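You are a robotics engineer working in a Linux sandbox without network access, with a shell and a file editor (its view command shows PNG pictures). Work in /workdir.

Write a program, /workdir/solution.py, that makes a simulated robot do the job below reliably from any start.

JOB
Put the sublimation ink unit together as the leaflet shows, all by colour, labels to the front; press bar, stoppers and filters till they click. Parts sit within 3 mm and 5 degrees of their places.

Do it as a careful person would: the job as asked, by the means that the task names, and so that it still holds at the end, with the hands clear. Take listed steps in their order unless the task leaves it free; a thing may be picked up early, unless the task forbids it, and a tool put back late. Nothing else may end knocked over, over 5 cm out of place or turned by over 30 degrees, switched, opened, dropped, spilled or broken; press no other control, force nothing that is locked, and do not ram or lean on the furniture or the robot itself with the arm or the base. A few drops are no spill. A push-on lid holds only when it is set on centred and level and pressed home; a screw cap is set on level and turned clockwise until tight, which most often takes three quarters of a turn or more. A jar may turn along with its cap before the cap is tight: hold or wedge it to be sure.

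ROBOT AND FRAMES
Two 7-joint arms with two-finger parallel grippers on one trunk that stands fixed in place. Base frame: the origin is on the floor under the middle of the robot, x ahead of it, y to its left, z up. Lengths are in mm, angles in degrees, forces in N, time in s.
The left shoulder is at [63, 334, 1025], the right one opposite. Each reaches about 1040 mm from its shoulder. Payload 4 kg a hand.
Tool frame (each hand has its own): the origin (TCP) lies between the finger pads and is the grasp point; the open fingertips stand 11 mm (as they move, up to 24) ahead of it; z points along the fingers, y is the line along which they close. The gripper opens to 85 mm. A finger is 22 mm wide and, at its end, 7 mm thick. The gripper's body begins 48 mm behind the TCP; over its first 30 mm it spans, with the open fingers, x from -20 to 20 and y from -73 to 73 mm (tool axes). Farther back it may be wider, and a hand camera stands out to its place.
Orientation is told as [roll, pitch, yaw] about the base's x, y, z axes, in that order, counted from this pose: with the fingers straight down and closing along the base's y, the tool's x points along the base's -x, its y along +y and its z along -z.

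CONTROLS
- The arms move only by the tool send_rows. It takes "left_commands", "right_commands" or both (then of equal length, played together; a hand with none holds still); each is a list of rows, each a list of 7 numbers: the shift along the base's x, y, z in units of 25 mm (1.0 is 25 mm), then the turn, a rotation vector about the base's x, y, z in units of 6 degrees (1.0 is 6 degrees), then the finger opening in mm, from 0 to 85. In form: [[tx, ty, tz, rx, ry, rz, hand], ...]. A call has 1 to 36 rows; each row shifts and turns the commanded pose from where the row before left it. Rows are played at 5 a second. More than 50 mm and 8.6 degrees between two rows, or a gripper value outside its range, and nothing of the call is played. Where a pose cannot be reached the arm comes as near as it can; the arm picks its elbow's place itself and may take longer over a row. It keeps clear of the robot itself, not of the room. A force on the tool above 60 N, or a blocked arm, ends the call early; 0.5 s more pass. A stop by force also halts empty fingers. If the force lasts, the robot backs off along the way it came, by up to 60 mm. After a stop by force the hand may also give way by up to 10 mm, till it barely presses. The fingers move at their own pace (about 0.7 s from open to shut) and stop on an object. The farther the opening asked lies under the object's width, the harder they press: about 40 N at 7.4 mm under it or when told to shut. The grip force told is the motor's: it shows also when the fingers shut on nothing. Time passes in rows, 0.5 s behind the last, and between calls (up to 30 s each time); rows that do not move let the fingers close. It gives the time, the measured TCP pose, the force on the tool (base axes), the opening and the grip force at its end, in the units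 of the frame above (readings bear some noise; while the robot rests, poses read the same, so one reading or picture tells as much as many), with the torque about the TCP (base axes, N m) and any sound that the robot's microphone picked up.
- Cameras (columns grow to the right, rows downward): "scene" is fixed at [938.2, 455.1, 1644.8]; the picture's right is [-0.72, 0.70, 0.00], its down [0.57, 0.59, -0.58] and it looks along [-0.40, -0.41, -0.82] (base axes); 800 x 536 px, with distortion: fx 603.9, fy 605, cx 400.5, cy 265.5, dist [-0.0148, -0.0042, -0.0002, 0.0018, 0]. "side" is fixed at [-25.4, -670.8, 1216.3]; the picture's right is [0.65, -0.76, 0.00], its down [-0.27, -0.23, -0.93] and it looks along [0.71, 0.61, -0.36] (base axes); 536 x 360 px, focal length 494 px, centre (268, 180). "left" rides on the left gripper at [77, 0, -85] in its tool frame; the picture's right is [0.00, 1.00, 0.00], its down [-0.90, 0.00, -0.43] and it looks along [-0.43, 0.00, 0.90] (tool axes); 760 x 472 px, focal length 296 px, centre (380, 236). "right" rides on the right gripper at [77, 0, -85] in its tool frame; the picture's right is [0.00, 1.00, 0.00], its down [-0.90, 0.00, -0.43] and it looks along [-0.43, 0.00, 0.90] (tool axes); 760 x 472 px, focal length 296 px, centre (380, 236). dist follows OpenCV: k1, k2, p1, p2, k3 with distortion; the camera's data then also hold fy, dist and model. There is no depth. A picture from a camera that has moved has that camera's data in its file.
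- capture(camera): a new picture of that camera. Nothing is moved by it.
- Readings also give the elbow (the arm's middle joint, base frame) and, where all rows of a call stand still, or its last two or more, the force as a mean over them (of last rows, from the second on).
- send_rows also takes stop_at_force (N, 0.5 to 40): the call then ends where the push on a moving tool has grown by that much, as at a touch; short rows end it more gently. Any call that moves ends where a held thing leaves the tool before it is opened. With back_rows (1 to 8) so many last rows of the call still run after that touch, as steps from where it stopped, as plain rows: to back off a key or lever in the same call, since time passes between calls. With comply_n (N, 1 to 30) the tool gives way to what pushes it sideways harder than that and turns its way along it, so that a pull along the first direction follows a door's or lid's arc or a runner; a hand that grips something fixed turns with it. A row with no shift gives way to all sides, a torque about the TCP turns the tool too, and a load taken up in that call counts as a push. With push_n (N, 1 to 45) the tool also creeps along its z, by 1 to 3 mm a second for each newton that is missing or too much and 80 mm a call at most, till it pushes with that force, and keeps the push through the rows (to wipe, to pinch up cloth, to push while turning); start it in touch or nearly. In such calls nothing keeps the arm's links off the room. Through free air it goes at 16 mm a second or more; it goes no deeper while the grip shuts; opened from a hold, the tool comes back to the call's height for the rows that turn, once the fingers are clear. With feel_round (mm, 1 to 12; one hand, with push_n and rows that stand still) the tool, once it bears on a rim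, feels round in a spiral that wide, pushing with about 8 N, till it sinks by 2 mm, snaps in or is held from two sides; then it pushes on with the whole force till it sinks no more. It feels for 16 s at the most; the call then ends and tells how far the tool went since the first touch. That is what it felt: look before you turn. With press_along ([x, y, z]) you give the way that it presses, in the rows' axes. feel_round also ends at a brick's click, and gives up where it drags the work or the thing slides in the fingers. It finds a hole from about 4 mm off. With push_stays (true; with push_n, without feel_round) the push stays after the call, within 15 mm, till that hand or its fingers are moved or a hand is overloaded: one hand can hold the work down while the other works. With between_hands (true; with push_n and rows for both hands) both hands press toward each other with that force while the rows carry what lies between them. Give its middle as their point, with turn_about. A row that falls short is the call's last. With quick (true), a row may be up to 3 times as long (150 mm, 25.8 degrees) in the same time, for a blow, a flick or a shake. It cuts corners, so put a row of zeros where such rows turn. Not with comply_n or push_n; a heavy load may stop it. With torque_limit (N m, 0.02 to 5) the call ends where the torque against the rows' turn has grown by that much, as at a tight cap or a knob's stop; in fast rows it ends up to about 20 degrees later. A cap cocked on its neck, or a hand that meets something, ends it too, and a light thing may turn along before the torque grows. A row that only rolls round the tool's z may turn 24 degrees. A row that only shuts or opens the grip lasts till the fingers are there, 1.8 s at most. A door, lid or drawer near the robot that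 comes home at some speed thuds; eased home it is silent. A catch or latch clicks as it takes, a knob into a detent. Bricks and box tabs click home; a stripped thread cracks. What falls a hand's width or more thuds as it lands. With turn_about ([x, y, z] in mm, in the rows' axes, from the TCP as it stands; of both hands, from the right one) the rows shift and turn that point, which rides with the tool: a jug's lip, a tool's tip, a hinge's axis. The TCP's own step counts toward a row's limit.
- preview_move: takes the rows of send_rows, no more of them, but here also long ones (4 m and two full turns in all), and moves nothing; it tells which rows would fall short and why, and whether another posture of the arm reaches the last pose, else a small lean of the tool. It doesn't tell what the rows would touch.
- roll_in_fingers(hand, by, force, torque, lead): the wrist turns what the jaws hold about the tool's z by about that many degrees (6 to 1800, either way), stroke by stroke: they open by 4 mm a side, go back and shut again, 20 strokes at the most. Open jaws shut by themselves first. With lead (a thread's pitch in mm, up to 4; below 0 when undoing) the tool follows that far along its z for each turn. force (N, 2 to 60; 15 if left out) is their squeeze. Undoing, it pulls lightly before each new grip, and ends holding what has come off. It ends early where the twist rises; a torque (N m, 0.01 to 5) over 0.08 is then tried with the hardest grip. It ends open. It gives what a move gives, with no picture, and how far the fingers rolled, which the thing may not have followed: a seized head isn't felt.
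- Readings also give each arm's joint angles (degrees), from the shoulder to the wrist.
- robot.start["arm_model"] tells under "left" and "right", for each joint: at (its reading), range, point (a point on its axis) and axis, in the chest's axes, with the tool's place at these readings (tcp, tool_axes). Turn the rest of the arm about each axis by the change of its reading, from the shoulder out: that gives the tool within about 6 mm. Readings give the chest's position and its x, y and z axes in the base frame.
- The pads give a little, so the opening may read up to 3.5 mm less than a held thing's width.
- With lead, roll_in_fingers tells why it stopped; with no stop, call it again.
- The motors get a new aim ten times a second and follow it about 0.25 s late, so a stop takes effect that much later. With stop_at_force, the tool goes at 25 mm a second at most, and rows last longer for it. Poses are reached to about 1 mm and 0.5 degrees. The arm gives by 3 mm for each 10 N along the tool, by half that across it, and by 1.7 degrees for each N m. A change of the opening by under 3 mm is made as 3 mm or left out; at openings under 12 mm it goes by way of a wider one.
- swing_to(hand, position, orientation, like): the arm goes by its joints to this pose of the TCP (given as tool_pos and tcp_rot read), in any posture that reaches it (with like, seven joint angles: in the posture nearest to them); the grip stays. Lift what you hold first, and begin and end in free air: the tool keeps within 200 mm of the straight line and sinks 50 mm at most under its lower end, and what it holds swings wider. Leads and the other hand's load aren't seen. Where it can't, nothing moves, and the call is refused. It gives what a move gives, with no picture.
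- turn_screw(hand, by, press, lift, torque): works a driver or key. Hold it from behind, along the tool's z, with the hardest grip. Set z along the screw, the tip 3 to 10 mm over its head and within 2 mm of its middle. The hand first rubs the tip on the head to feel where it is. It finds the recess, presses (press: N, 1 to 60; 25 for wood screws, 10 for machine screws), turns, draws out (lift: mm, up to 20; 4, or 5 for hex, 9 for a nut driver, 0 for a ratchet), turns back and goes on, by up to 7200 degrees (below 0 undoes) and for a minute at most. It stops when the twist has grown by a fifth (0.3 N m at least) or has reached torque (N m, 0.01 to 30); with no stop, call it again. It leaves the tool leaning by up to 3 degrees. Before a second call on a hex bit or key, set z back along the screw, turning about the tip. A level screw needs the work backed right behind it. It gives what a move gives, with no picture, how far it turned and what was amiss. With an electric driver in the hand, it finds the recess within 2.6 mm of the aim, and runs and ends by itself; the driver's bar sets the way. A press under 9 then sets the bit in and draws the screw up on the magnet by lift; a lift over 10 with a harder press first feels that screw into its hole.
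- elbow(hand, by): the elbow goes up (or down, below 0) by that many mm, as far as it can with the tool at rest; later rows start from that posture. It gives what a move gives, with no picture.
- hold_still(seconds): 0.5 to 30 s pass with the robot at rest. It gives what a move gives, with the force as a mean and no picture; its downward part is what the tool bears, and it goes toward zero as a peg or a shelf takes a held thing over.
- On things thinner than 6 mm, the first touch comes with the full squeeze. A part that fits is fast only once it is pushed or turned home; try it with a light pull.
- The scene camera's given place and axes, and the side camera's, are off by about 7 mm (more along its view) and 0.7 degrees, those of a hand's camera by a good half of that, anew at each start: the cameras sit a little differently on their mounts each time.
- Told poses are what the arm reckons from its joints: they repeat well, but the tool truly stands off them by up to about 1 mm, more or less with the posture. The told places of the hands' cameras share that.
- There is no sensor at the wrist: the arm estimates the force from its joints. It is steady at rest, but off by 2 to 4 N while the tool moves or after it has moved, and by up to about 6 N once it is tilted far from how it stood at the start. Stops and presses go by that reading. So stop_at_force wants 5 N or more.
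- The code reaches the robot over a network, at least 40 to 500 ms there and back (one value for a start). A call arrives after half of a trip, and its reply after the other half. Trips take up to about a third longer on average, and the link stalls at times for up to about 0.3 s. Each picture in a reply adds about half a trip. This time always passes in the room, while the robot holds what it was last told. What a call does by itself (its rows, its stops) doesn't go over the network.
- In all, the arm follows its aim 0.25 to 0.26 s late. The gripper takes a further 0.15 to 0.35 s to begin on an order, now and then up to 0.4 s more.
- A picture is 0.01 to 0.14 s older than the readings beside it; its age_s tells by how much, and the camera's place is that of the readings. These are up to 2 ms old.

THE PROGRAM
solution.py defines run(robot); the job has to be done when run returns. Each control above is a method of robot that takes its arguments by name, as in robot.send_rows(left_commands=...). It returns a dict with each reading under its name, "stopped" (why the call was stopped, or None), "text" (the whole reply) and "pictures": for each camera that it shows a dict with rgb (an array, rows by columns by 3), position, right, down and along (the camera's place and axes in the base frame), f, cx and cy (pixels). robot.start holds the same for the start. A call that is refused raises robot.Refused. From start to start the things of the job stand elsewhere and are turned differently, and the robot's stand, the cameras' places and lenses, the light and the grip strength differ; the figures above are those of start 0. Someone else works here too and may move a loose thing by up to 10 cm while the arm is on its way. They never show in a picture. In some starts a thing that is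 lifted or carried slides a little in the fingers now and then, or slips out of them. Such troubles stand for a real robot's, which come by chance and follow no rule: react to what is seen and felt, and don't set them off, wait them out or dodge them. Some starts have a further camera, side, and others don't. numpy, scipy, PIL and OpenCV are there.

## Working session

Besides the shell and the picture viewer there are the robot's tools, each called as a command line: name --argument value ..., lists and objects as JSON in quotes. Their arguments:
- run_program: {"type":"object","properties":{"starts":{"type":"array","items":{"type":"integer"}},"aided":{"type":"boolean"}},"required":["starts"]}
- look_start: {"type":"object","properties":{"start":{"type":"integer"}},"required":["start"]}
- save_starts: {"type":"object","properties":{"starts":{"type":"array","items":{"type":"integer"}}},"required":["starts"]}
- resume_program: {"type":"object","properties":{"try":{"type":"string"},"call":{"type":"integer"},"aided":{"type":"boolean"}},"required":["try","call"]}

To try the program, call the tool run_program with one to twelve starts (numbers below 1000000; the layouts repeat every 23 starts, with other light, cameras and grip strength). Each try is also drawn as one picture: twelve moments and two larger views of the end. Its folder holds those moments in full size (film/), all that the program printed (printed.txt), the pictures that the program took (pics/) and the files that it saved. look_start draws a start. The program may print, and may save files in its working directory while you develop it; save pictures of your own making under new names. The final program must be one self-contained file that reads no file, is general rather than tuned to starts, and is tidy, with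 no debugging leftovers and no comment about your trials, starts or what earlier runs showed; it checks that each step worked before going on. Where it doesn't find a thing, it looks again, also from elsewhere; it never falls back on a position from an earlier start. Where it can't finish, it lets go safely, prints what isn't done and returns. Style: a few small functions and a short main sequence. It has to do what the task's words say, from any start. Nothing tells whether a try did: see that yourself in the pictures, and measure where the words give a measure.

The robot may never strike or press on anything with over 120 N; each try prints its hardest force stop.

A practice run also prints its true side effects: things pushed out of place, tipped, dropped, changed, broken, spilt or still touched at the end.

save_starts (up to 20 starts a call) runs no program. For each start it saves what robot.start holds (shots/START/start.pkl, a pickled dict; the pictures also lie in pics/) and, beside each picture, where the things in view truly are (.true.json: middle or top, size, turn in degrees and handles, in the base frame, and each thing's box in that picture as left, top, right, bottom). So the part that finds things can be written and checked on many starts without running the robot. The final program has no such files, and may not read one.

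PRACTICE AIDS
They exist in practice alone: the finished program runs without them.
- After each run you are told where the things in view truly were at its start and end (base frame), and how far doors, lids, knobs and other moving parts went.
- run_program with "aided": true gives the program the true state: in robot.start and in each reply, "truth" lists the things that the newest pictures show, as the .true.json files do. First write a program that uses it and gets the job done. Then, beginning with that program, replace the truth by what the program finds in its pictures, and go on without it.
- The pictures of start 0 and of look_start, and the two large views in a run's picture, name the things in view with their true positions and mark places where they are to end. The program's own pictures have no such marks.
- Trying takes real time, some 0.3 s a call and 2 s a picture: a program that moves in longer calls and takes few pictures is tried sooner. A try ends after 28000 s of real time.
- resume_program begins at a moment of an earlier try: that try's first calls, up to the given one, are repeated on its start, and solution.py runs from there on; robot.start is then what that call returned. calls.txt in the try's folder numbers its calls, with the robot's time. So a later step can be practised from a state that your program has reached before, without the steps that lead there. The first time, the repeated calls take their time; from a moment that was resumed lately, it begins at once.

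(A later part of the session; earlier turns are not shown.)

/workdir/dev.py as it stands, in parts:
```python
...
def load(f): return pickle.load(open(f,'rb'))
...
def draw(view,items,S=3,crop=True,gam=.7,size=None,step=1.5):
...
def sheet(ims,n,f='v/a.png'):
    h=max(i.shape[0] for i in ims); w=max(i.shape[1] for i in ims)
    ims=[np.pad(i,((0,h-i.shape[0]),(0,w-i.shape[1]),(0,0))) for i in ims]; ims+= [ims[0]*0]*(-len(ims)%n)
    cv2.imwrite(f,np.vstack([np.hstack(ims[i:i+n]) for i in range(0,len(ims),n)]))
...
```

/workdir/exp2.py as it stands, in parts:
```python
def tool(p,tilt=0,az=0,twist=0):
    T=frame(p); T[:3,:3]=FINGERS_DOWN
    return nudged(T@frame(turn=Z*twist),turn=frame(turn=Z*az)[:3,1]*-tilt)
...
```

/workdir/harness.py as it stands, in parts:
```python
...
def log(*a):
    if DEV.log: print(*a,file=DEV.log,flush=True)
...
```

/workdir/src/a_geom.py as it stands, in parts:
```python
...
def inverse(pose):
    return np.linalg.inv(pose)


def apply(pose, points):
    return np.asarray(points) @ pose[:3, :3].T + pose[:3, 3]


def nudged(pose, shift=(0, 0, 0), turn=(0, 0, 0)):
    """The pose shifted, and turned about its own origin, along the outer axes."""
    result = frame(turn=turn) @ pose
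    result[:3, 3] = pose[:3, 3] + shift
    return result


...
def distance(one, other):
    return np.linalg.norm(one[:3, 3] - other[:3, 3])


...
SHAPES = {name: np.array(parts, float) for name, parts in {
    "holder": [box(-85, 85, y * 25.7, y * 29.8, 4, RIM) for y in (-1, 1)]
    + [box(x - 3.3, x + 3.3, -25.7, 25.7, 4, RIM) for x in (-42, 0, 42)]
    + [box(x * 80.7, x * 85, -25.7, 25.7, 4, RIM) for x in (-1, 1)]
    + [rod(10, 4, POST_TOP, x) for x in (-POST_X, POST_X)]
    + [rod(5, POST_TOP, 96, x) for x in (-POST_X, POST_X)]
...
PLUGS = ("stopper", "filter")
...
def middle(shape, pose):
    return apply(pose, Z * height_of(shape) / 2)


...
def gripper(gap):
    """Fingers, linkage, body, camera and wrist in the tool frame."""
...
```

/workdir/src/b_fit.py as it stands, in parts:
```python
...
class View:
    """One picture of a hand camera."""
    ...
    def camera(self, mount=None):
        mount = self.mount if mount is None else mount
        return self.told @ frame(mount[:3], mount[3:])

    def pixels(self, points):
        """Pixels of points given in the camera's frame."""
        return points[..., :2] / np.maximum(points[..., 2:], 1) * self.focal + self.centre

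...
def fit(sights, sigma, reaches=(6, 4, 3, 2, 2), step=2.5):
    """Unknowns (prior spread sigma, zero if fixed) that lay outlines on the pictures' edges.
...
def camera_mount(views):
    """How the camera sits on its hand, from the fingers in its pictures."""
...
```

run_program --starts '[1,2,0]' --aided true

```text
start 1: the program crashed; ended at 1651 s after 1090 calls; force stops 0; side effects: none; picture: runs/016_start1/film.png
truly, at the start (base frame, mm): ink tank holder middle [691.0, 38.0, 808.0], turned -90.0 degrees; cyan ink tank middle [585.0, 225.0, 804.0], turned -86.0 degrees; magenta ink tank middle [738.0, 364.0, 804.0], turned -138.0 degrees; yellow ink tank middle [742.0, 257.0, 804.0], turned -81.0 degrees; black ink tank middle [595.0, 327.0, 804.0], turned 96.0 degrees; retaining bar middle [575.0, 108.0, 779.0], turned -62.0 degrees; cyan fill stopper middle [715.0, -152.0, 767.0], turned -28.0 degrees; magenta fill stopper middle [579.0, -20.0, 775.0], turned -89.0 degrees; yellow fill stopper middle [532.0, -167.0, 767.0], turned 11.0 degrees; black fill stopper middle [673.0, -150.0, 767.0], turned 40.0 degrees; cyan air filter middle [519.0, -68.0, 768.0], turned 50.0 degrees; magenta air filter middle [752.0, -84.0, 768.0], turned 117.0 degrees; yellow air filter middle [521.0, -17.0, 768.0], turned -72.0 degrees; black air filter middle [623.0, -103.0, 780.0], turned -89.0 degrees; leaflet middle [693.0, -435.0, 893.0], turned -104.0 degrees; plug block middle [601.0, -83.0, 766.0], turned -89.0 degrees
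truly, at the end (base frame, mm): ink tank holder middle [691.0, 38.0, 808.0], turned -90.0 degrees; cyan ink tank middle [690.0, 134.0, 811.0], turned -90.0 degrees; magenta ink tank middle [691.0, 90.0, 811.0], turned -90.0 degrees; yellow ink tank middle [690.0, 48.0, 811.0], turned -90.0 degrees; black ink tank middle [690.0, 6.0, 811.0], turned -90.0 degrees; retaining bar middle [690.0, 70.0, 866.0], turned -90.0 degrees; cyan fill stopper middle [674.0, 134.0, 858.0], turned 177.0 degrees; magenta fill stopper middle [675.0, 90.0, 858.0], turned -149.0 degrees; yellow fill stopper middle [674.0, 48.0, 858.0], turned -154.0 degrees; black fill stopper middle [580.0, 129.0, 767.0], turned -171.0 degrees; cyan air filter middle [519.0, -68.0, 768.0], turned 50.0 degrees; magenta air filter middle [752.0, -84.0, 768.0], turned 117.0 degrees; yellow air filter middle [521.0, -17.0, 768.0], turned -72.0 degrees; black air filter middle [623.0, -103.0, 780.0], turned -89.0 degrees; window sash middle [342.0, 593.0, 1545.0], turned to 0.0 degrees (shut 0.0, open 80.0)
truly, parts that move: window sash turns from 0 (shut) to 80 (open) degrees: 0 at the start, 0 to 0 on the way, 0 at the end; sticky roll turns from 0 (shut) to 360 (open) degrees: 0 at the start, 0 to 0 on the way, 0 at the end
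bar: the holder is not where it was
yellow stopper: there is no free way
black stopper: the black stopper was not found
black stopper: the black stopper was not found
black stopper: the black stopper was not found
black stopper: the black stopper was not found
black stopper: the black stopper was not found
black stopper: the black stopper was not found
black stopper: the black stopper was not found
black stopper: there is no free way
Not done: black stopper, magenta filter, yellow filter, cyan filter, black filter - the black stopper could not be put in
Traceback (most recent call last):
  File "solution.py", line 1301, in run
    park(bench, hand)
    ~~~~^^^^^^^^^^^^^
  File "solution.py", line 893, in park
    go(bench, hand, levelled(hand.nook, hand.load))
    ~~^^^^^^^^^^^^^^^^^^^^^^^^^^^^^^^^^^^^^^^^^^^^^
  File "solution.py", line 889, in go
    raise Trouble("there is no free way")
<run_path>.Trouble: there is no free way

start 2: the program ran to its end; ended at 3015 s after 1712 calls; force stops 0; side effects: none; picture: runs/016_start2/film.png
truly, at the start (base frame, mm): ink tank holder middle [691.0, 138.0, 808.0], turned -90.0 degrees; cyan ink tank middle [572.0, 328.0, 804.0], turned -81.0 degrees; magenta ink tank middle [718.0, 397.0, 804.0], turned -124.0 degrees; yellow ink tank middle [720.0, 324.0, 804.0], turned 77.0 degrees; black ink tank middle [617.0, 448.0, 804.0], turned -52.0 degrees; retaining bar middle [575.0, 208.0, 779.0], turned -62.0 degrees; cyan fill stopper middle [754.0, -56.0, 767.0], turned -37.0 degrees; magenta fill stopper middle [516.0, 327.0, 767.0], turned 15.0 degrees; yellow fill stopper middle [517.0, -5.0, 767.0], turned -33.0 degrees; black fill stopper middle [761.0, 47.0, 767.0], turned 168.0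 degrees; cyan air filter middle [611.0, 27.0, 780.0], turned -92.0 degrees; magenta air filter middle [701.0, -55.0, 768.0], turned -83.0 degrees; yellow air filter middle [517.0, -151.0, 768.0], turned 129.0 degrees; black air filter middle [655.0, -40.0, 768.0], turned -99.0 degrees; leaflet middle [693.0, -335.0, 893.0], turned -104.0 degrees; plug block middle [589.0, 6.0, 766.0], turned -92.0 degrees
truly, at the end (base frame, mm): ink tank holder middle [690.0, 137.0, 808.0], turned -89.0 degrees; cyan ink tank middle [688.0, 233.0, 811.0], turned -89.0 degrees; magenta ink tank middle [688.0, 190.0, 811.0], turned -88.0 degrees; yellow ink tank middle [688.0, 148.0, 811.0], turned -89.0 degrees; black ink tank middle [690.0, 106.0, 811.0], turned -89.0 degrees; retaining bar middle [688.0, 169.0, 866.0], turned -89.0 degrees; cyan fill stopper middle [672.0, 233.0, 858.0], turned -147.0 degrees; magenta fill stopper middle [672.0, 190.0, 858.0], turned -175.0 degrees; yellow fill stopper middle [672.0, 148.0, 858.0], turned -166.0 degrees; black fill stopper middle [674.0, 106.0, 858.0], turned -177.0 degrees; cyan air filter middle [569.0, 69.0, 780.0], turned -148.0 degrees; magenta air filter middle [704.0, 190.0, 863.0], turned -2.0 degrees; yellow air filter middle [704.0, 148.0, 863.0], turned -26.0 degrees; black air filter middle [655.0, -40.0, 768.0], turned -99.0 degrees
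truly, parts that move: sticky roll turns from 0 (shut) to 360 (open) degrees: 0 at the start, 0 to 0 on the way, 0 at the end
cyan stopper: the cyan tank is not where it was
cyan stopper: the cyan tank is not where it was
black stopper: the black stopper was not found
yellow filter: the yellow tank is not where it was
yellow filter: the yellow tank is not where it was
cyan filter: the cyan tank is not where it was
cyan filter: the cyan tank is not where it was
cyan filter: the cyan tank is not where it was
cyan filter: the cyan tank is not where it was
cyan filter: the cyan tank is not where it was
cyan filter: the cyan tank is not where it was
Not done: cyan filter, black filter - the cyan filter could not be put in

start 0: the program crashed; ended at 431 s after 289 calls; force stops 0; side effects: ink tank black is still touched; picture: runs/016_start0/film.png
truly, at the start (base frame, mm): ink tank holder middle [696.0, 151.0, 808.0], turned -88.0 degrees; cyan ink tank middle [592.0, 320.0, 804.0], turned -112.0 degrees; magenta ink tank middle [787.0, 259.0, 804.0], turned 152.0 degrees; yellow ink tank middle [679.0, 344.0, 804.0], turned -78.0 degrees; black ink tank middle [621.0, 433.0, 804.0], turned 3.0 degrees; retaining bar middle [530.0, 231.0, 766.0], turned 89.0 degrees; cyan fill stopper middle [516.0, -41.0, 767.0], turned -27.0 degrees; magenta fill stopper middle [707.0, -65.0, 767.0], turned -127.0 degrees; yellow fill stopper middle [621.0, 145.0, 767.0], turned -179.0 degrees; black fill stopper middle [729.0, -25.0, 767.0], turned 136.0 degrees; cyan air filter middle [658.0, -50.0, 768.0], turned 55.0 degrees; magenta air filter middle [566.0, 171.0, 768.0], turned -153.0 degrees; yellow air filter middle [605.0, 105.0, 768.0],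 turned 8.0 degrees; black air filter middle [506.0, 93.0, 768.0], turned 27.0 degrees; plug block middle [580.0, -5.0, 766.0], turned -90.0 degrees; leaflet middle [693.0, -335.0, 893.0], turned -104.0 degrees
truly, at the end (base frame, mm): ink tank holder middle [696.0, 151.0, 808.0], turned -88.0 degrees; cyan ink tank middle [692.0, 246.0, 811.0], turned -88.0 degrees; magenta ink tank middle [693.0, 205.0, 811.0], turned -87.0 degrees; yellow ink tank middle [695.0, 162.0, 811.0], turned -88.0 degrees; black ink tank middle [376.0, 121.0, 1184.0], turned 10.0 degrees; retaining bar middle [530.0, 231.0, 766.0], turned 89.0 degrees; cyan fill stopper middle [516.0, -41.0, 767.0], turned -27.0 degrees; magenta fill stopper middle [707.0, -65.0, 767.0], turned -127.0 degrees; yellow fill stopper middle [621.0, 145.0, 767.0], turned -179.0 degrees; black fill stopper middle [729.0, -25.0, 767.0], turned 136.0 degrees; cyan air filter middle [658.0, -50.0, 768.0], turned 55.0 degrees; magenta air filter middle [566.0, 171.0, 768.0], turned -153.0 degrees; yellow air filter middle [605.0, 105.0, 768.0], turned 8.0 degrees; black air filter middle [506.0, 93.0, 768.0], turned 27.0 degrees
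truly, parts that move: sticky roll turns from 0 (shut) to 360 (open) degrees: 0 at the start, 0 to 0 on the way, 0 at the end
black tank: it did not go in
black tank: there is no free way
black tank: there is no free way
black tank: there is no free way
black tank: there is no free way
black tank: there is no free way
black tank: there is no free way
black tank: there is no free way
black tank: there is no free way
Not done: black tank, bar, magenta stopper, yellow stopper, cyan stopper, black stopper, magenta filter, yellow filter, cyan filter, black filter - the black tank could not be put in
Traceback (most recent call last):
  File "solution.py", line 1301, in run
    park(bench, hand)
    ~~~~^^^^^^^^^^^^^
  File "solution.py", line 893, in park
    go(bench, hand, levelled(hand.nook, hand.load))
    ~~^^^^^^^^^^^^^^^^^^^^^^^^^^^^^^^^^^^^^^^^^^^^^
  File "solution.py", line 889, in go
    raise Trouble("there is no free way")
<run_path>.Trouble: there is no free way
```

```bash
cd /workdir && cat > lg.sh <<'E'
# compact log: lg.sh RUN START [from-pattern]
awk '/press z/{n++; last=$0; next} {if(n){print last " (x" n ")"; n=0} print}' runs/$1_start$2/log.txt | grep -v -E "spot|aim error|detour" | sed -E 's/ +/ /g; s/\[ /[/g; s/ \]/]/g' | cut -c1-${W:-150}
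E
sh lg.sh 016 1 | sed -n '/bar plan/,$p'; echo; sh lg.sh 016 0 | sed -n '/black tank plan/,$p' | head -20;  grep -c . runs/016_start0/moves.txt; tail -n 32 runs/016_start0/moves.txt | head -14 | cut -c1-190
```

```text
bar plan right cost 1.8 22 12 lean 65 tilt 65 final t 371
 w47 confirm bar | 0.72 err [-1.2 -1.2 -0.] 0.1 moved [-1. -1.5 0.] 0.1
 w48 hold bar | 0.74 err [-0.9 -0.2 0.3] 0.7 moved [0.4 -0.3 0.] 0.6
 w48 confirm holder | 0.08 err [-1.3 -0.7 0.] 0.2 moved [-0.5 -0.3 0.] 0.2
TROUBLE bar the holder is not where it was
bar plan right cost 0.5 22.0 0 lean 65 tilt 65 final t 491
 w63 hold bar | 0.74 err [-1.2 0.1 0.5] 2.8 moved [0.8 0.1 -4.7] 2.8
 w63 confirm holder | 0.21 err [-2. -1.2 0.] 0.2 moved [-0.7 -1.3 0.] 0.2
 w64 hold bar | 0.69 err [-1.2 -0.5 0.5] 0.5 moved [-0.4 -0.2 -0.4] 0.3
 w64 confirm holder | 0.25 err [-2. -1.1 0.] 0.0 moved [-0.1 0.1 0.] 0.2
 sunk to -1.0 [-1.2 0.9 3.2]
 press z -1.8 aim -22.5 [-10.6 -3.1 25.4] snap (x9)
 w65 seated bar | 0.50 err [-0.8 -0.8 1.9] 0.0 moved [0.3 0.3 1.9] 0.0
 w68 inspect magenta stopper | 0.71 err [-0.5 0.1 0.] 0.0
magenta stopper plan left cost 4.7 14 12 lean 0 tilt 0 final t 575
 w69 confirm magenta stopper | 0.72 err [-0.3 0.1 0.] 0.0 moved [0.3 0. 0.] 0.0
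 w70 hold magenta stopper | 0.43 err [-0.2 0.7 -0.8] 1.2 moved [0.1 0.2 0.] 0.2
 w70 confirm magenta tank | 0.56 err [-0.4 0.5 0.] 0.2 moved [0.6 0.6 0.] 0.2
 w71 hold magenta stopper | 0.28 err [-0.5 0.7 -0.5] 0.8 moved [-0.1 -0.2 -0.4] 0.7
 w71 confirm magenta tank | 0.56 err [-0.4 0.3 0.] 0.3 moved [0. -0.2 0.] 0.1
 sunk to 1.1 [-0.4 0.7 3.1]
 press z -3.6 aim -19.6 [-5. 2.2 19.9] snap (x7)
 w72 seated magenta stopper | 0.63 err [-1.3 0.6 -0.9] 0.0 moved [0.1 0.1 -0.9] 0.0
 w75 inspect yellow stopper | 0.54 err [-0.3 -0.6 -0.] 0.5 | 0.31 (6 90) | 0.26 (4 88)
yellow stopper plan left cost 3.7 14 12 lean 90 tilt 90 final t 640
 w76 confirm yellow stopper | 0.59 err [1.4 -1. -0.] 0.4 moved [1.7 -0.5 0.] 0.1
 REFUSED it found no way there; nothing moved [41.3 31.3 4.4 25.6 81.1 19.3 -116.5] [43. 37.8 0. 44.4 46.9 -4.9 -82.8]
 REFUSED it found no way there; nothing moved [41.3 31.3 4.4 25.6 81.1 19.3 -116.5] [44.5 37.4 2.2 48.2 38.6 -13.5 -80.6]
 REFUSED it found no way there; nothing moved [41.3 31.3 4.4 25.6 81.1 19.3 -116.5] [49.1 32.5 2.2 68.4 43.5 -9. -56.3]
TROUBLE yellow stopper there is no free way
yellow stopper plan left cost 1.2 13.5 0 lean 90 tilt 90 final t 773
 w93 hold yellow stopper | 0.41 err [1.3 0.5 -1.9] 1.9 moved [-0.8 0.1 -1.] 2.2
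 w93 confirm yellow tank | 0.37 err [-0.6 -0.6 0.] 0.0 moved [-0.6 0.5 0.] 0.1
 w94 hold yellow stopper | 0.22 err [1.1 0.6 -1.2] 1.5 moved [-0. -0.1 -0.] 0.3
 w94 confirm yellow tank | 0.49 err [-1. -0.5 0.] 0.1 moved [-0.4 0.1 0.] 0.1
 sunk to 0.2 [-1.2 1.6 2.9]
 press z -3.1 aim -18.7 [-1.1 0.3 21.3] snap (x7)
 w95 seated yellow stopper | 0.59 err [-0.9 0.2 0.4] 0.0 moved [0.1 -0.3 0.4] 0.0
 w98 inspect cyan stopper | 0.50 err [-0.4 0. 0.] 0.3 | 0.32 (4 80) | 0.30 (6 90)
cyan stopper plan right cost 4.7 14 12 lean 90 tilt 90 final t 861
 w99 confirm cyan stopper | 0.63 err [0.6 -2.1 0.] 0.5 moved [1. -2.1 0.] 0.3
 w100 hold cyan stopper | 0.31 err [0.1 -0. -0.8] 0.1 moved [-0.1 -0.1 -0.4] 0.1
 w100 confirm cyan tank | 0.38 err [-0.7 0.4 0.] 0.1 moved [-1.7 0.6 0.] 0.1
 w101 hold cyan stopper | 0.23 err [-0.1 -0.8 -0.8] 0.6 moved [-0.2 -0.7 -0.3] 0.5
 w101 confirm cyan tank | 0.26 err [-0.9 0.5 0.] 0.0 moved [-0.2 0.1 0.] 0.1
 sunk to 0.3 [1.4 -0.9 4.1]
 press z -1.8 aim -18.8 [-1.8 -3.4 21.] snap (x7)
 w102 seated cyan stopper | 0.21 err [-1.9 -1.5 1.9] 0.0 moved [0. 0. 1.9] 0.0
 w105 inspect black stopper | 0.26 err [0.5 -0.1 0.] 0.9 | 0.16 (5 83) | 0.15 (7 180)
black stopper plan right cost 8.5 14 12 lean 100 tilt 10 [581.6 120.2 767.] t 932
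 w106 confirm black stopper | 0.38 err [-1.1 -0.7 0.] 0.9 moved [-1.7 -0.6 0.] 0.0
 w109 inspect black stopper | 0.17 err [1.6 0.1 0.] 82.4 | 0.14 (128 90) | 0.11 (5 5)
TROUBLE black stopper the black stopper was not found
 w112 inspect black stopper | 0.15 err [2.3 7.3 0.] 97.0 | 0.15 (129 90) | 0.14 (5 98)
 w115 inspect black stopper | 0.17 err [-0. 0.5 0.] 74.1 | 0.15 (2 96) | 0.08 (205 90)
TROUBLE black stopper the black stopper was not found
 w134 inspect black stopper | 0.15 err [-126.3 -41.7 7.9] 90.0 | 0.14 (6 5) | 0.14 (129 90)
 w136 inspect black stopper | 0.15 err [-140.2 190.7 7.9] 90.0 | 0.04 (311 90) | 0.03 (328 90)
 w138 inspect black stopper | 0.08 err [-72.8 348.2 0.] 96.1 | 0.07 (334 90) | 0.06 (349 76)
TROUBLE black stopper the black stopper was not found
 w141 inspect black stopper | 0.15 err [1.5 3.6 0.] 174.7 | 0.14 (3 91) | 0.14 (133 90)
 w144 inspect black stopper | 0.12 err [-71. 338.9 7.9] 90.0 | 0.05 (349 74)
TROUBLE black stopper the black stopper was not found
 w163 inspect black stopper | 0.17 err [-4.1 3. 0.] 0.5 | 0.13 (131 90) | 0.13 (7 90)
 w166 inspect black stopper | 0.13 err [-259.5 52.8 7.9] 90.0 | 0.12 (262 52) | 0.09 (259 5)
TROUBLE black stopper the black stopper was not found
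 w169 inspect black stopper | 0.18 err [-117.8 -55.2 7.9] 90.0 | 0.15 (2 113) | 0.13 (5 172)
 w172 inspect black stopper | 0.19 err [-336.1 95.1 7.9] 90.0 | 0.16 (342 90)
TROUBLE black stopper the black stopper was not found
 w191 inspect black stopper | 0.16 err [-4. 4. 0.] 7.3 | 0.11 (124 90) | 0.11 (134 90)
 w193 inspect black stopper | 0.18 err [-135.3 202.4 7.9] 90.0 | 0.15 (333 90) | 0.04 (346 90)
 w196 inspect black stopper | 0.14 err [-185.9 221.5 7.9] 90.0 | 0.12 (197 90) | 0.09 (256 90)
TROUBLE black stopper the black stopper was not found
TROUBLE black stopper there is no free way

black tank plan left cost 1.6 50 12 lean 0 tilt 0 final t 325
 w40 confirm black tank | 0.69 err [-0.2 -0.8 0.] 0.5 moved [0.5 0.1 0.] 0.1
 w41 hold black tank | 0.17 err [-0.7 0.3 6.] 3.9 moved [-0.6 0.3 -1.2] 4.0
 w41 confirm holder | 0.65 err [-1.4 0. 0.] 0.3 moved [0.1 -0.2 0.] 0.1
 w42 hold black tank | 0.10 err [-0.4 0.2 5.] 3.7 moved [0.8 0.5 -0.3] 0.4
 w42 confirm holder | 0.62 err [-1.4 0.6 0.] 0.4 moved [-0.1 0.6 0.] 0.1
 sunk to 35.9 [-1.6 0.7 0.9]
 felt to 5.8 [-0.2 -0.3] 2, 90.7, -2.3]
right_elbow: [-107.0, -343.9, 1411.0]
left joints allow a turn about the tool's z of: [120.0, -260.0]
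the left tool went since the first touch: [0.0, 0.3, -30.1]
chest position: [0.0, 0.0, 1024.7]
chest axes: [[1.0, 0.0, 0.0], [0.0, 1.0, 0.0], [0.0, 0.0, 1.0]]
stopped in row 2 (left hand): it sank and bears again, or is held from two sides; the commanded pose is now the measured one
TROUBLE black tank it did not go in
 REFUSED it found no way there; nothing moved [9.9 29.2 -0.6 43. 1.4 110.4 33.8] [0.8 -2. 0. 66.6 -0.3 119.6 -1.]
 REFUSED it found no way there; nothing moved [4.3 24.3 1.9 48.5 1.2 111.1 32.1] [0.8 -2. 0. 66.6 -0.3 119.6 -1.]
 REFUSED it found no way there; nothing moved [10.5 11.7 1.7 60.5 0.4 111.9 15.1] [0.8 -2. 0. 66.6 -0.3 119.6 -1.]
TROUBLE black tank there is no free way
 REFUSED it found no way there; nothing moved [10.5 11.7 1.7 60.4 0.4 111.9 15.2] [0.8 -2. 0. 66.6 -0.3 119.6 -1.]
219
w43 l t 384.8 p [ 246.9  354.3 1180.2] aim-p [ 0.3 -0.1  0.1] F [-1.5  0.8 -0.4] gap 50.2 ff 32.5 q [-8, -14, 0, 94, 0, 104, 6] 
w43 l t 385.7 p [ 246.9  354.3 1180.2] aim-p [ 0.3 -0.1  0.1] F [-1.5  0.7 -0.5] gap 50.2 ff 32.3 q [-8, -14, 0, 94, 0, 104, 6] 
w43 l t 386.6 p [ 246.9  354.3 1180.2] aim-p [ 0.3 -0.1  0.1] F [-1.4  0.7 -0.5] gap 50.2 ff 32.2 q [-8, -14, 0, 94, 0, 104, 6] 
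w43 l t 388.9 p [ 279.3  228.1 1234.1] aim-p [ 0.6  0.3 -0.3] F [ 0.6  0.6 -2.2] gap 50.2 ff 31.8 q [21, -5, -2, 76, -2, 112, -15] 
w43 l t 392.0 p [ 428.4  255.7 1179.3] aim-p [ 0.3 -0.1 -0. ] F [-1.1  1.  -0.1] gap 50.2 ff 32.6 q [14, 12, 2, 69, 2, 103, 26] 
w43 l t 393.0 p [ 428.1  255.6 1179.4] aim-p [ 0.3  0.1 -0.1] F [-1.2  0.9  0. ] gap 50.2 ff 32.1 q [14, 12, 2, 69, 2, 103, 26] 
w43 l t 393.8 p [ 428.1  255.5 1179.4] aim-p [ 0.3  0.2 -0.1] F [-1.2  0.9 -0.1] gap 50.2 ff 31.9 q [14, 12, 2, 69, 2, 103, 26] 
w43 l t 394.7 p [ 428.1  255.6 1179.4] aim-p [ 0.3  0.1 -0.1] F [-1.2  0.9 -0.1] gap 50.2 ff 32.6 q [14, 12, 2, 69, 2, 103, 26] 
w43 l t 396.6 p [ 352.7  240.  1200.6] aim-p [0.2 0.1 0.1] F [-0.7  2.1 -0.5] gap 50.2 ff 32.2 q [18, 3, 1, 75, 0, 106, 8] 
w43 l t 399.1 p [ 281.4  378.2 1211. ] aim-p [-0.  -0.6 -0.3] F [-0.6  0.8 -0.8] gap 50.2 ff 32.5 q [-5, -9, 4, 84, 2, 108, 36] 
w43 l t 401.4 p [ 167.1  433.1 1204.8] aim-p [ 0.6 -0.3 -0.1] F [-1.4  1.3 -0.8] gap 50.2 ff 32.4 q [-38, -20, 0, 93, 4, 109, 66] 
w43 l t 402.4 p [ 167.4  433.1 1204.9] aim-p [-0.3  0.  -0.1] F [-1.3  1.3 -0.9] gap 50.2 ff 32.2 q [-38, -20, 0, 93, 4, 109, 66] 
w43 l t 403.3 p [ 167.4  433.1 1204.9] aim-p [-0.3  0.  -0.1] F [-1.3  1.4 -1. ] gap 50.2 ff 32.7 q [-38, -20, 0, 93, 4, 109, 66] 
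w43 l t 404.1 p [ 167.4  433.1 1204.9] aim-p [-0.3  0.  -0.1] F [-1.3  1.3 -0.9] gap 50.2 ff 32.3 q [-38, -20, 0, 93, 4, 109, 66] 
```

```bash
cd /workdir && sh lg.sh 016 2 | sed -n '/bar plan/,$p' | grep -v -E "inspect|seated" | head -90 | cut -c1-125; cat > w.py <<'E'
from dev import *
import dev
def W(run,s,i):
    d=load(f'runs/{run:03d}_start{s}/w{i:03d}.pkl'); pic={**d['pic'],'rgb':cv2.imdecode(d['pic']['rgb'],1)}
    v=View(pic,d['tool'],d['gap'],d['mount']); v.truth,v.things,v.load,v.done,v.side=d['truth'],d['things'],d['load'],d['done'],d['side']; return v
def crop(v,p,half=45,S=4,gam=.55):
    u=v.pixels(apply(inverse(v.camera()),p)); im=cv2.getRectSubPix(np.ascontiguousarray(v.rgb[...,::-1]),(2*half,2*half),tuple(map(float,u.round())))
    return cv2.resize((255*(im/255.)**gam).astype(np.uint8),None,fx=S,fy=S,interpolation=cv2.INTER_CUBIC)
E
python - <<'E'
from w import *
n=('stopper','black'); ims=[]
for run,s,ii in ((16,1,(103,104,105,106)),(16,1,(107,108,109,112))):
    for i in ii: v=W(run,s,i); ims.append(crop(v,middle(SHAPES['stopper'],v.truth[n])))
sheet(ims,4)
E
```

```text
bar plan right cost 1.7 22 12 lean 65 tilt 65 final t 435
 w47 confirm bar | 0.73 err [0.2 -0.2 -0.] 0.1 moved [0.5 0.5 0.] 0.2
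 w48 hold bar | 0.78 err [0.1 0.5 0.9] 0.5 moved [1.1 -0.1 0.3] 0.3
 w48 confirm holder | 0.35 err [-0.5 0.4 0.] 0.1 moved [0.2 -0.1 0.] 0.1
 w49 hold bar | 0.73 err [1. -0. 0.5] 0.4 moved [0.2 -0.3 -0.8] 0.0
 w49 confirm holder | 0.48 err [-0.6 0.4 0.] 0.1 moved [-0.1 -0. 0.] 0.1
 sunk to 1.2 [-3.4 0.1 4.3]
 press z -1.7 aim -24.7 [-13.3 -6.4 25.9] snap (x9)
magenta stopper plan right cost 4.3 14 12 lean 35 tilt 35 final t 534
 w54 confirm magenta stopper | 0.51 err [0.3 0.8 -0.] 0.1 moved [0.3 0.8 0.] 0.0
 w55 hold magenta stopper | 0.32 err [1.3 -0.1 2.9] 0.8 moved [-0.4 0. 0.5] 0.6
 w55 confirm magenta tank | 0.19 err [-0.2 -2.1 0.] 0.9 moved [0.3 -2.4 0.] 0.7
 w56 hold magenta stopper | 0.21 err [1.5 0.6 2.5] 0.5 moved [-0.5 -0.1 0.8] 0.6
 w56 confirm magenta tank | 0.13 err [-0.4 -2.2 0.] 0.4 moved [-0.2 -0.1 0.] 0.4
 sunk to 4.3 [-1.4 2. 2.3]
 press z -5.4 aim -25.0 [-4.8 -0.8 19.8] snap (x10)
yellow stopper plan right cost 3.7 14 12 lean 90 tilt 90 final t 627
 w61 confirm yellow stopper | 0.60 err [3.2 -2.7 0.] 0.0 moved [2.6 -3.9 0.] 0.2
 w62 hold yellow stopper | 0.31 err [1.8 0.6 -0.9] 1.9 moved [0.7 -0. 1.1] 1.9
 w62 confirm yellow tank | 0.20 err [-0. 0.2 0.] 0.0 moved [-0.3 -0.1 0.] 0.1
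 w63 hold yellow stopper | 0.39 err [1.3 1. -0.3] 4.3 moved [0.2 0.1 0.4] 2.1
 w63 confirm yellow tank | 0.28 err [-0.1 0.4 0.] 0.1 moved [-0.1 0.2 0.] 0.1
 sunk to 0.7 [-1.7 1.8 5.]
 press z -2.7 aim -21.7 [-7.9 -1.1 24.1] snap (x8)
cyan stopper plan right cost 4.7 14 12 lean 80 tilt 80 final t 711
 w68 confirm cyan stopper | 0.74 err [3.5 -4.2 0.] 0.3 moved [2.8 -4.1 0.] 0.3
 w69 hold cyan stopper | 0.48 err [2.5 0.8 -2.] 2.9 moved [0.9 -0.4 1.] 2.6
 w69 confirm cyan tank | 0.00 err [0. 0.5 0.] 0.1 moved [0.4 0.2 0.] 0.0
TROUBLE cyan stopper the cyan tank is not where it was
cyan stopper plan right cost 1.5 13.6 0 lean 77 tilt 77 final t 850
 w84 hold cyan stopper | 0.50 err [1.5 0.2 -1.5] 4.4 moved [-0.1 0. 0.4] 1.2
 w84 confirm cyan tank | 0.00 err [-0.1 0.4 0.] 0.2 moved [-0. 1. 0.] 0.1
TROUBLE cyan stopper the cyan tank is not where it was
cyan stopper plan right cost 0.4 13.6 0 lean 76 tilt 14 [589.7 153.8 767.] t 995
cyan stopper plan right cost 3.8 14 12 lean 90 tilt 90 final t 1068
 w102 confirm cyan stopper | 0.68 err [3.9 -2.8 0.] 91.9 moved [3.8 -2.4 0.] 1.5
 w103 hold cyan stopper | 0.41 err [2.2 0.8 -1.4] 3.7 moved [1. -0.4 1.1] 2.8
 w103 confirm cyan tank | 0.21 err [-0.3 0.4 0.] 0.2 moved [0.6 1.3 0.] 0.1
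 w104 hold cyan stopper | 0.38 err [1.9 0.9 -1.4] 6.0 moved [0.7 -0.3 0.7] 2.1
 w104 confirm cyan tank | 0.15 err [0. 0.5 0.] 0.2 moved [0.3 0.1 0.] 0.0
 sunk to 5.9 [-5. 0.9 9.]
 felt to 0.5 [1.4 -0.6] , -68.2, 38.0]
right_elbow: [251.0, 33.0, 1119.0]
right joints allow a turn about the tool's z of: [270.0, -140.0]
the right tool went since the first touch: [1.3, -1.3, -5.4]
chest position: [0.0, 0.0, 1024.7]
chest axes: [[1.0, 0.0, 0.0], [0.0, 1.0, 0.0], [0.0, 0.0, 1.0]]
stopped in row 2 (right hand): it sank and bears again, or is held from two sides; the commanded pose is now the measured one
 press z -2.7 aim -22.5 [-9.3 -3.4 23.2] snap (x9)
black stopper plan left cost 8.8 14 12 lean 100 tilt 10 [639.3 347.3 767.] t 1173
 w109 confirm black stopper | 0.41 err [-0.1 -1. 0.] 2.9 moved [0.1 -0. 0.] 1.6
TROUBLE black stopper the black stopper was not found
black stopper plan left cost 3.7 14 12 lean 90 tilt 90 final t 1251
 w116 confirm black stopper | 0.36 err [0.6 0.8 0.] 94.0 moved [0.1 0.5 0.] 1.7
 w117 hold black stopper | 0.56 err [0.1 -0.8 -1.9] 0.9 moved [-0.6 -0.4 -1.1] 3.8
 w117 confirm black tank | 0.25 err [0.8 -0.8 0.] 0.4 moved [0.3 0.1 0.] 0.5
 w118 hold black stopper | 0.68 err [-0.4 0.3 -1.7] 2.7 moved [-0.4 0.7 -0.8] 2.6
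 w118 confirm black tank | 0.25 err [-0.1 -0.6 0.] 0.3 moved [-0.9 0.2 0.] 0.1
 sunk to 0.4 [1. -1.3 -1.5]
 press z -3.9 aim -16.4 [-0.3 0. 14.7] snap (x6)
magenta filter plan right cost 17.6 17 12 lean 90 tilt 0 [594.6 159.3 768.5] t 1340
 w123 confirm magenta filter | 0.59 err [1.1 -3.1 0.5] 0.4 moved [0.2 -3.3 0.] 0.3
magenta filter plan right cost 12.2 17 12 lean 35 tilt 35 [569.7 69.1 765.] t 1409
 w127 confirm magenta filter | 0.57 err [0.3 0.9 0.5] 90.0 moved [0.5 0.8 0.] 0.4
 w128 hold magenta filter | 0.17 err [1.2 -1.2 2.7] 0.5 moved [-0.2 -0.9 1.1] 0.4
 w128 confirm block | 0.59 err [3.4 -3.9 0.] 0.3 moved [3.8 -3.4 0.] 0.2
 w129 hold magenta filter | 0.40 err [1.3 -2. 1.8] 0.9 moved [-0.4 -0.5 -0.7] 0.2
 w129 confirm block | 0.59 err [3.8 -4.2 0.] 0.3 moved [0.4 -0.3 0.] 0.0
 sunk to 2.2 [-2.6 0.8 6.8]
magenta filter plan left cost 4.3 17 12 lean 0 tilt 0 final t 1493
 w133 confirm magenta filter | 0.46 err [0.3 -0.1 0.] 0.0 moved [0.1 0.3 0.] 0.0
 w134 hold magenta filter | 0.47 err [1. 0. -0.4] 0.1 moved [0.4 0.3 -0.8] 0.1
 w134 confirm magenta tank | 0.54 err [-0. -0.4 0.] 0.5 moved [-0.1 3. 0.] 1.1
 w135 hold magenta filter | 0.52 err [0.5 0.4 -1.3] 1.1 moved [0.1 -0.2 -0.4] 1.0
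 w135 confirm magenta tank | 0.56 err [-0.2 -0.2 0.] 0.1 moved [-0.2 0.2 0.] 0.6
 sunk to 0.7 [0.7 1.5 2.3]
 press z -1.5 aim -14.2 [-1.3 1.9 15.] snap (x5)
yellow filter plan left cost 17.1 17 12 lean 100 tilt 10 [580.5 266.8 768.5] t 1570
 w140 confirm yellow filter | 0.55 err [0.3 -0.5 0.5] 0.7 moved [-0.6 -0.8 0.] 0.1
yellow filter plan right cost 12.2 17 12 lean 35 tilt 35 [573.7 65.3 765.] t 1636
 w144 confirm yellow filter | 0.54 err [-0.1 -1.6 0.5] 90.1 moved [0.6 -1.6 0.] 0.4
 w145 hold yellow filter | 0.29 err [0.8 -0.7 2.1] 1.4 moved [-1.1 -0.7 -1.1] 2.5
 w145 confirm block | 0.60 err [3.7 -3.9 0.] 0.1 moved [-0.2 0.4 0.] 0.2
 w146 hold yellow filter | 0.39 err [0.3 -1.6 2.3] 3.6 moved [0.3 -0.4 0.2] 0.5
 w146 confirm block | 0.59 err [4.2 -4.4 0.] 0.2 moved [0.5 -0.5 0.] 0.1
 sunk to 9.2 [-2.1 0.9 2.]
 felt to 1.8 [-3.9 3.3] 73.9, 62.8]
right_elbow: [274.0, -10.0, 1195.0]
right joints allow a turn about the tool's z of: [270.0, -120.0]
the right tool went since the first touch: [-4.3, 2.9, -7.2]
```

View /workdir/v/a.png

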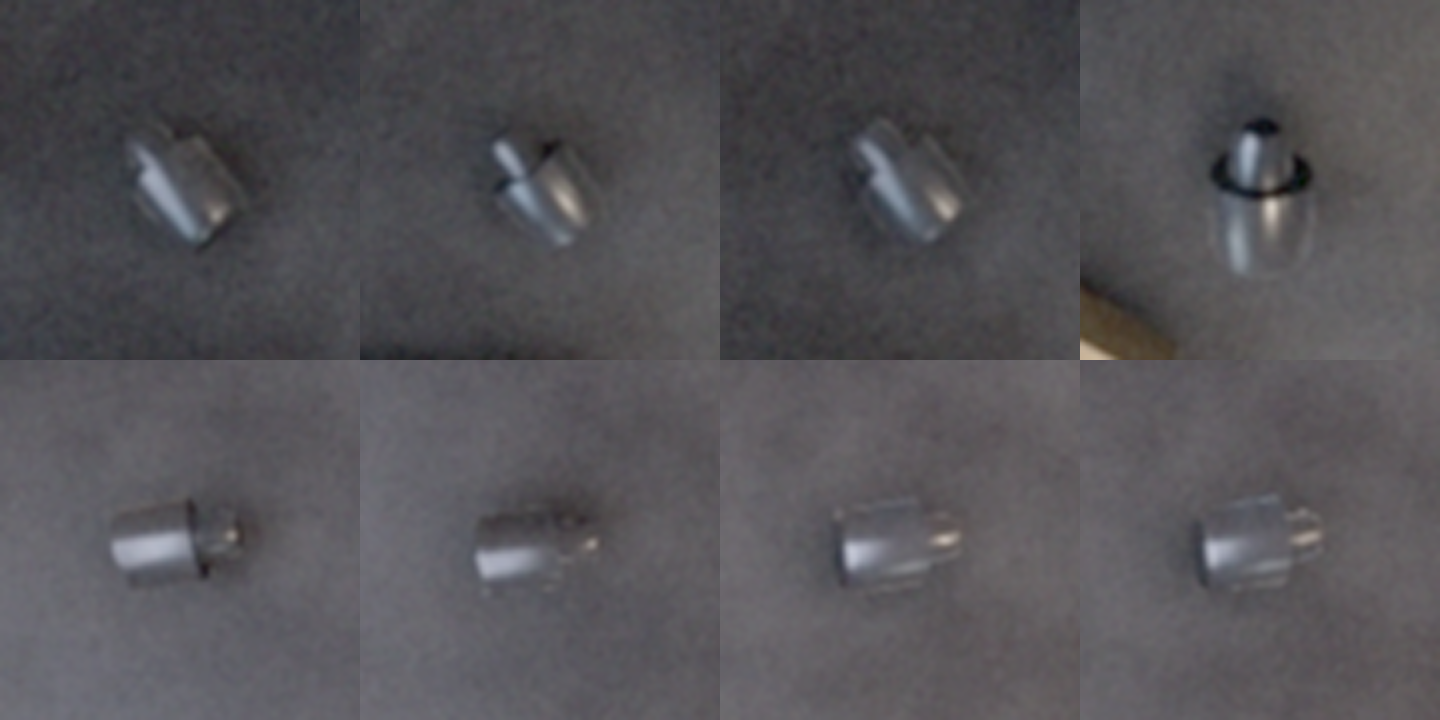

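```bash
cd /workdir && export OMP_NUM_THREADS=1 OPENBLAS_NUM_THREADS=1 && cat > q1.py <<'E'
from w import *
run,s,side=int(sys.argv[1]),int(sys.argv[2]),sys.argv[3]
V=[]
for i in range(0,int(sys.argv[4])):
    d=load(f'runs/{run:03d}_start{s}/w{i:03d}.pkl')
    if d['side']==side: v=W(run,s,i); v.i=i; V.append(v)
V=V[:8]+V[8::3]
def sights(v,f):
    held=v.load and v.load[0]
    return [(v,SHAPES[n[0]],lambda c,v=v,n=n: inverse(f(v,c))@v.truth[n],[(gripper(v.gap),inverse(v.camera())@v.tool)]+[(SHAPES[m[0]],inverse(v.camera())@v.truth[m]) for m in v.truth if m!=n and m[0] in('tank','holder','bar')]) for n in v.truth if n[0] in('holder','block','tank') and n!=held and distance(v.truth[n],v.told)<500]
m0=V[-1].mount.copy(); print('est',m0, 'fingers only',camera_mount(V[:4]))
m=m0+fit(sum([sights(v,lambda v,c:v.camera(m0+c)) for v in V],[]),[4,4,4,.5,.5,.5],(8,5,3,2,2),4); print('true',m)
for v in V:
    c=fit(sights(v,lambda v,c:nudged(v.camera(m),c)),[3,3,3],(5,3,2,2),4); print(v.i,v.tool[:3,3].round(),c.round(1),end=' | ')
E
python q1.py 16 2 right 147; echo; python q1.py 16 2 left 147 | head -2; python q1.py 16 1 right 110 | head -2;  python q1.py 16 1 left 110 | head -2
```

```text
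est [-1.1 -5.8  4.6  0.2 -0.  -0.2] fingers only [-1.  -6.1  4.8  0.  -0.1 -0.1]
true [ 0.  -6.   4.8  0.2 -0.1 -0.1]
4 [ 507. -281. 1081.] [0. 0. 0.] | 5 [ 660. -281. 1093.] [0. 0. 0.] | 6 [ 660.  -81. 1093.] [ 0.5  0.3 -0.1] | 7 [ 508.  -81. 1081.] [-0.3 -0.1 -0.7] | 8 [ 507. -171.  891.] [-0.8  0.3 -0.9] | 9 [613. -71. 896.] [-0.3 -0.3  0.3] | 10 [645.  -1. 900.] [0.3 0.  0.1] | 11 [508. -21. 891.] [-0.1 -0.1 -0.1] | 47 [561. 201. 850.] [-0.   0.4  0.4] | 50 [672. 170. 936.] [-0.1  0.3  0.2] | 56 [656. 187. 892.] [-2.2  1.1 -0.7] | 59 [510.  -4. 861.] [-0.5 -0.3 -1.2] | 62 [654. 148. 914.] [-0.2  0.3  0.1] | 65 [622. -72. 897.] [-0.  -0.4  0.2] | 68 [741. -46. 838.] [-0.9  1.2 -1.6] | 102 [563. 159. 836.] [-2.   1.1 -2.1] | 105 [656. 233. 919.] [-1.6  0.2  0.4] | 122 [610.  -1. 866.] [-0.2  0.3  0.1] | 128 [558.  82. 840.] [-1.6  1.2 -2.1] | 138 [ 510. -152.  861.] [-0.8  0.9 -1.5] | 145 [563.  77. 840.] [-2.1  1.5 -1.9] | 
est [ 1.2 -0.1  7.1 -0.3  0.4  0.2] fingers only [ 1.5  0.   7.6 -0.1  0.2  0.2]
true [ 1.2 -0.1  6.8 -0.2  0.3  0.2]
est [-6.5  0.2  2.7 -0.   0.3 -0.1] fingers only [-6.  -0.   3.3  0.  -0.  -0.1]
true [-6.1 -0.2  3.1 -0.   0.1  0. ]
est [ 1.7  2.6 -0.5  0.2 -0.3 -0. ] fingers only [ 1.7  2.6 -0.6  0.1 -0.2  0.1]
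true [ 2.1  2.3 -0.6  0.2 -0.3 -0. ]
```

```bash
cd /workdir && export OMP_NUM_THREADS=1 OPENBLAS_NUM_THREADS=1 && python - <<'E'
from w import *
ims=[]
for run,s,i in ((16,0,41),(16,0,42),(16,1,63),(16,2,55),(16,2,63),(16,2,104),(16,2,118),(16,2,128),(16,2,135),(16,2,146),(16,1,71),(16,1,94)):
    v=W(run,s,i); n,h=v.load; big=n[0] not in PLUGS
    im=draw(v,[(SHAPES[n[0]],v.tool@h)],S=1 if big else 3,size=(400,400),step=3 if big else 1.5); ims.append(im)
sheet(ims,4)
E
```

```text
(no output)
```

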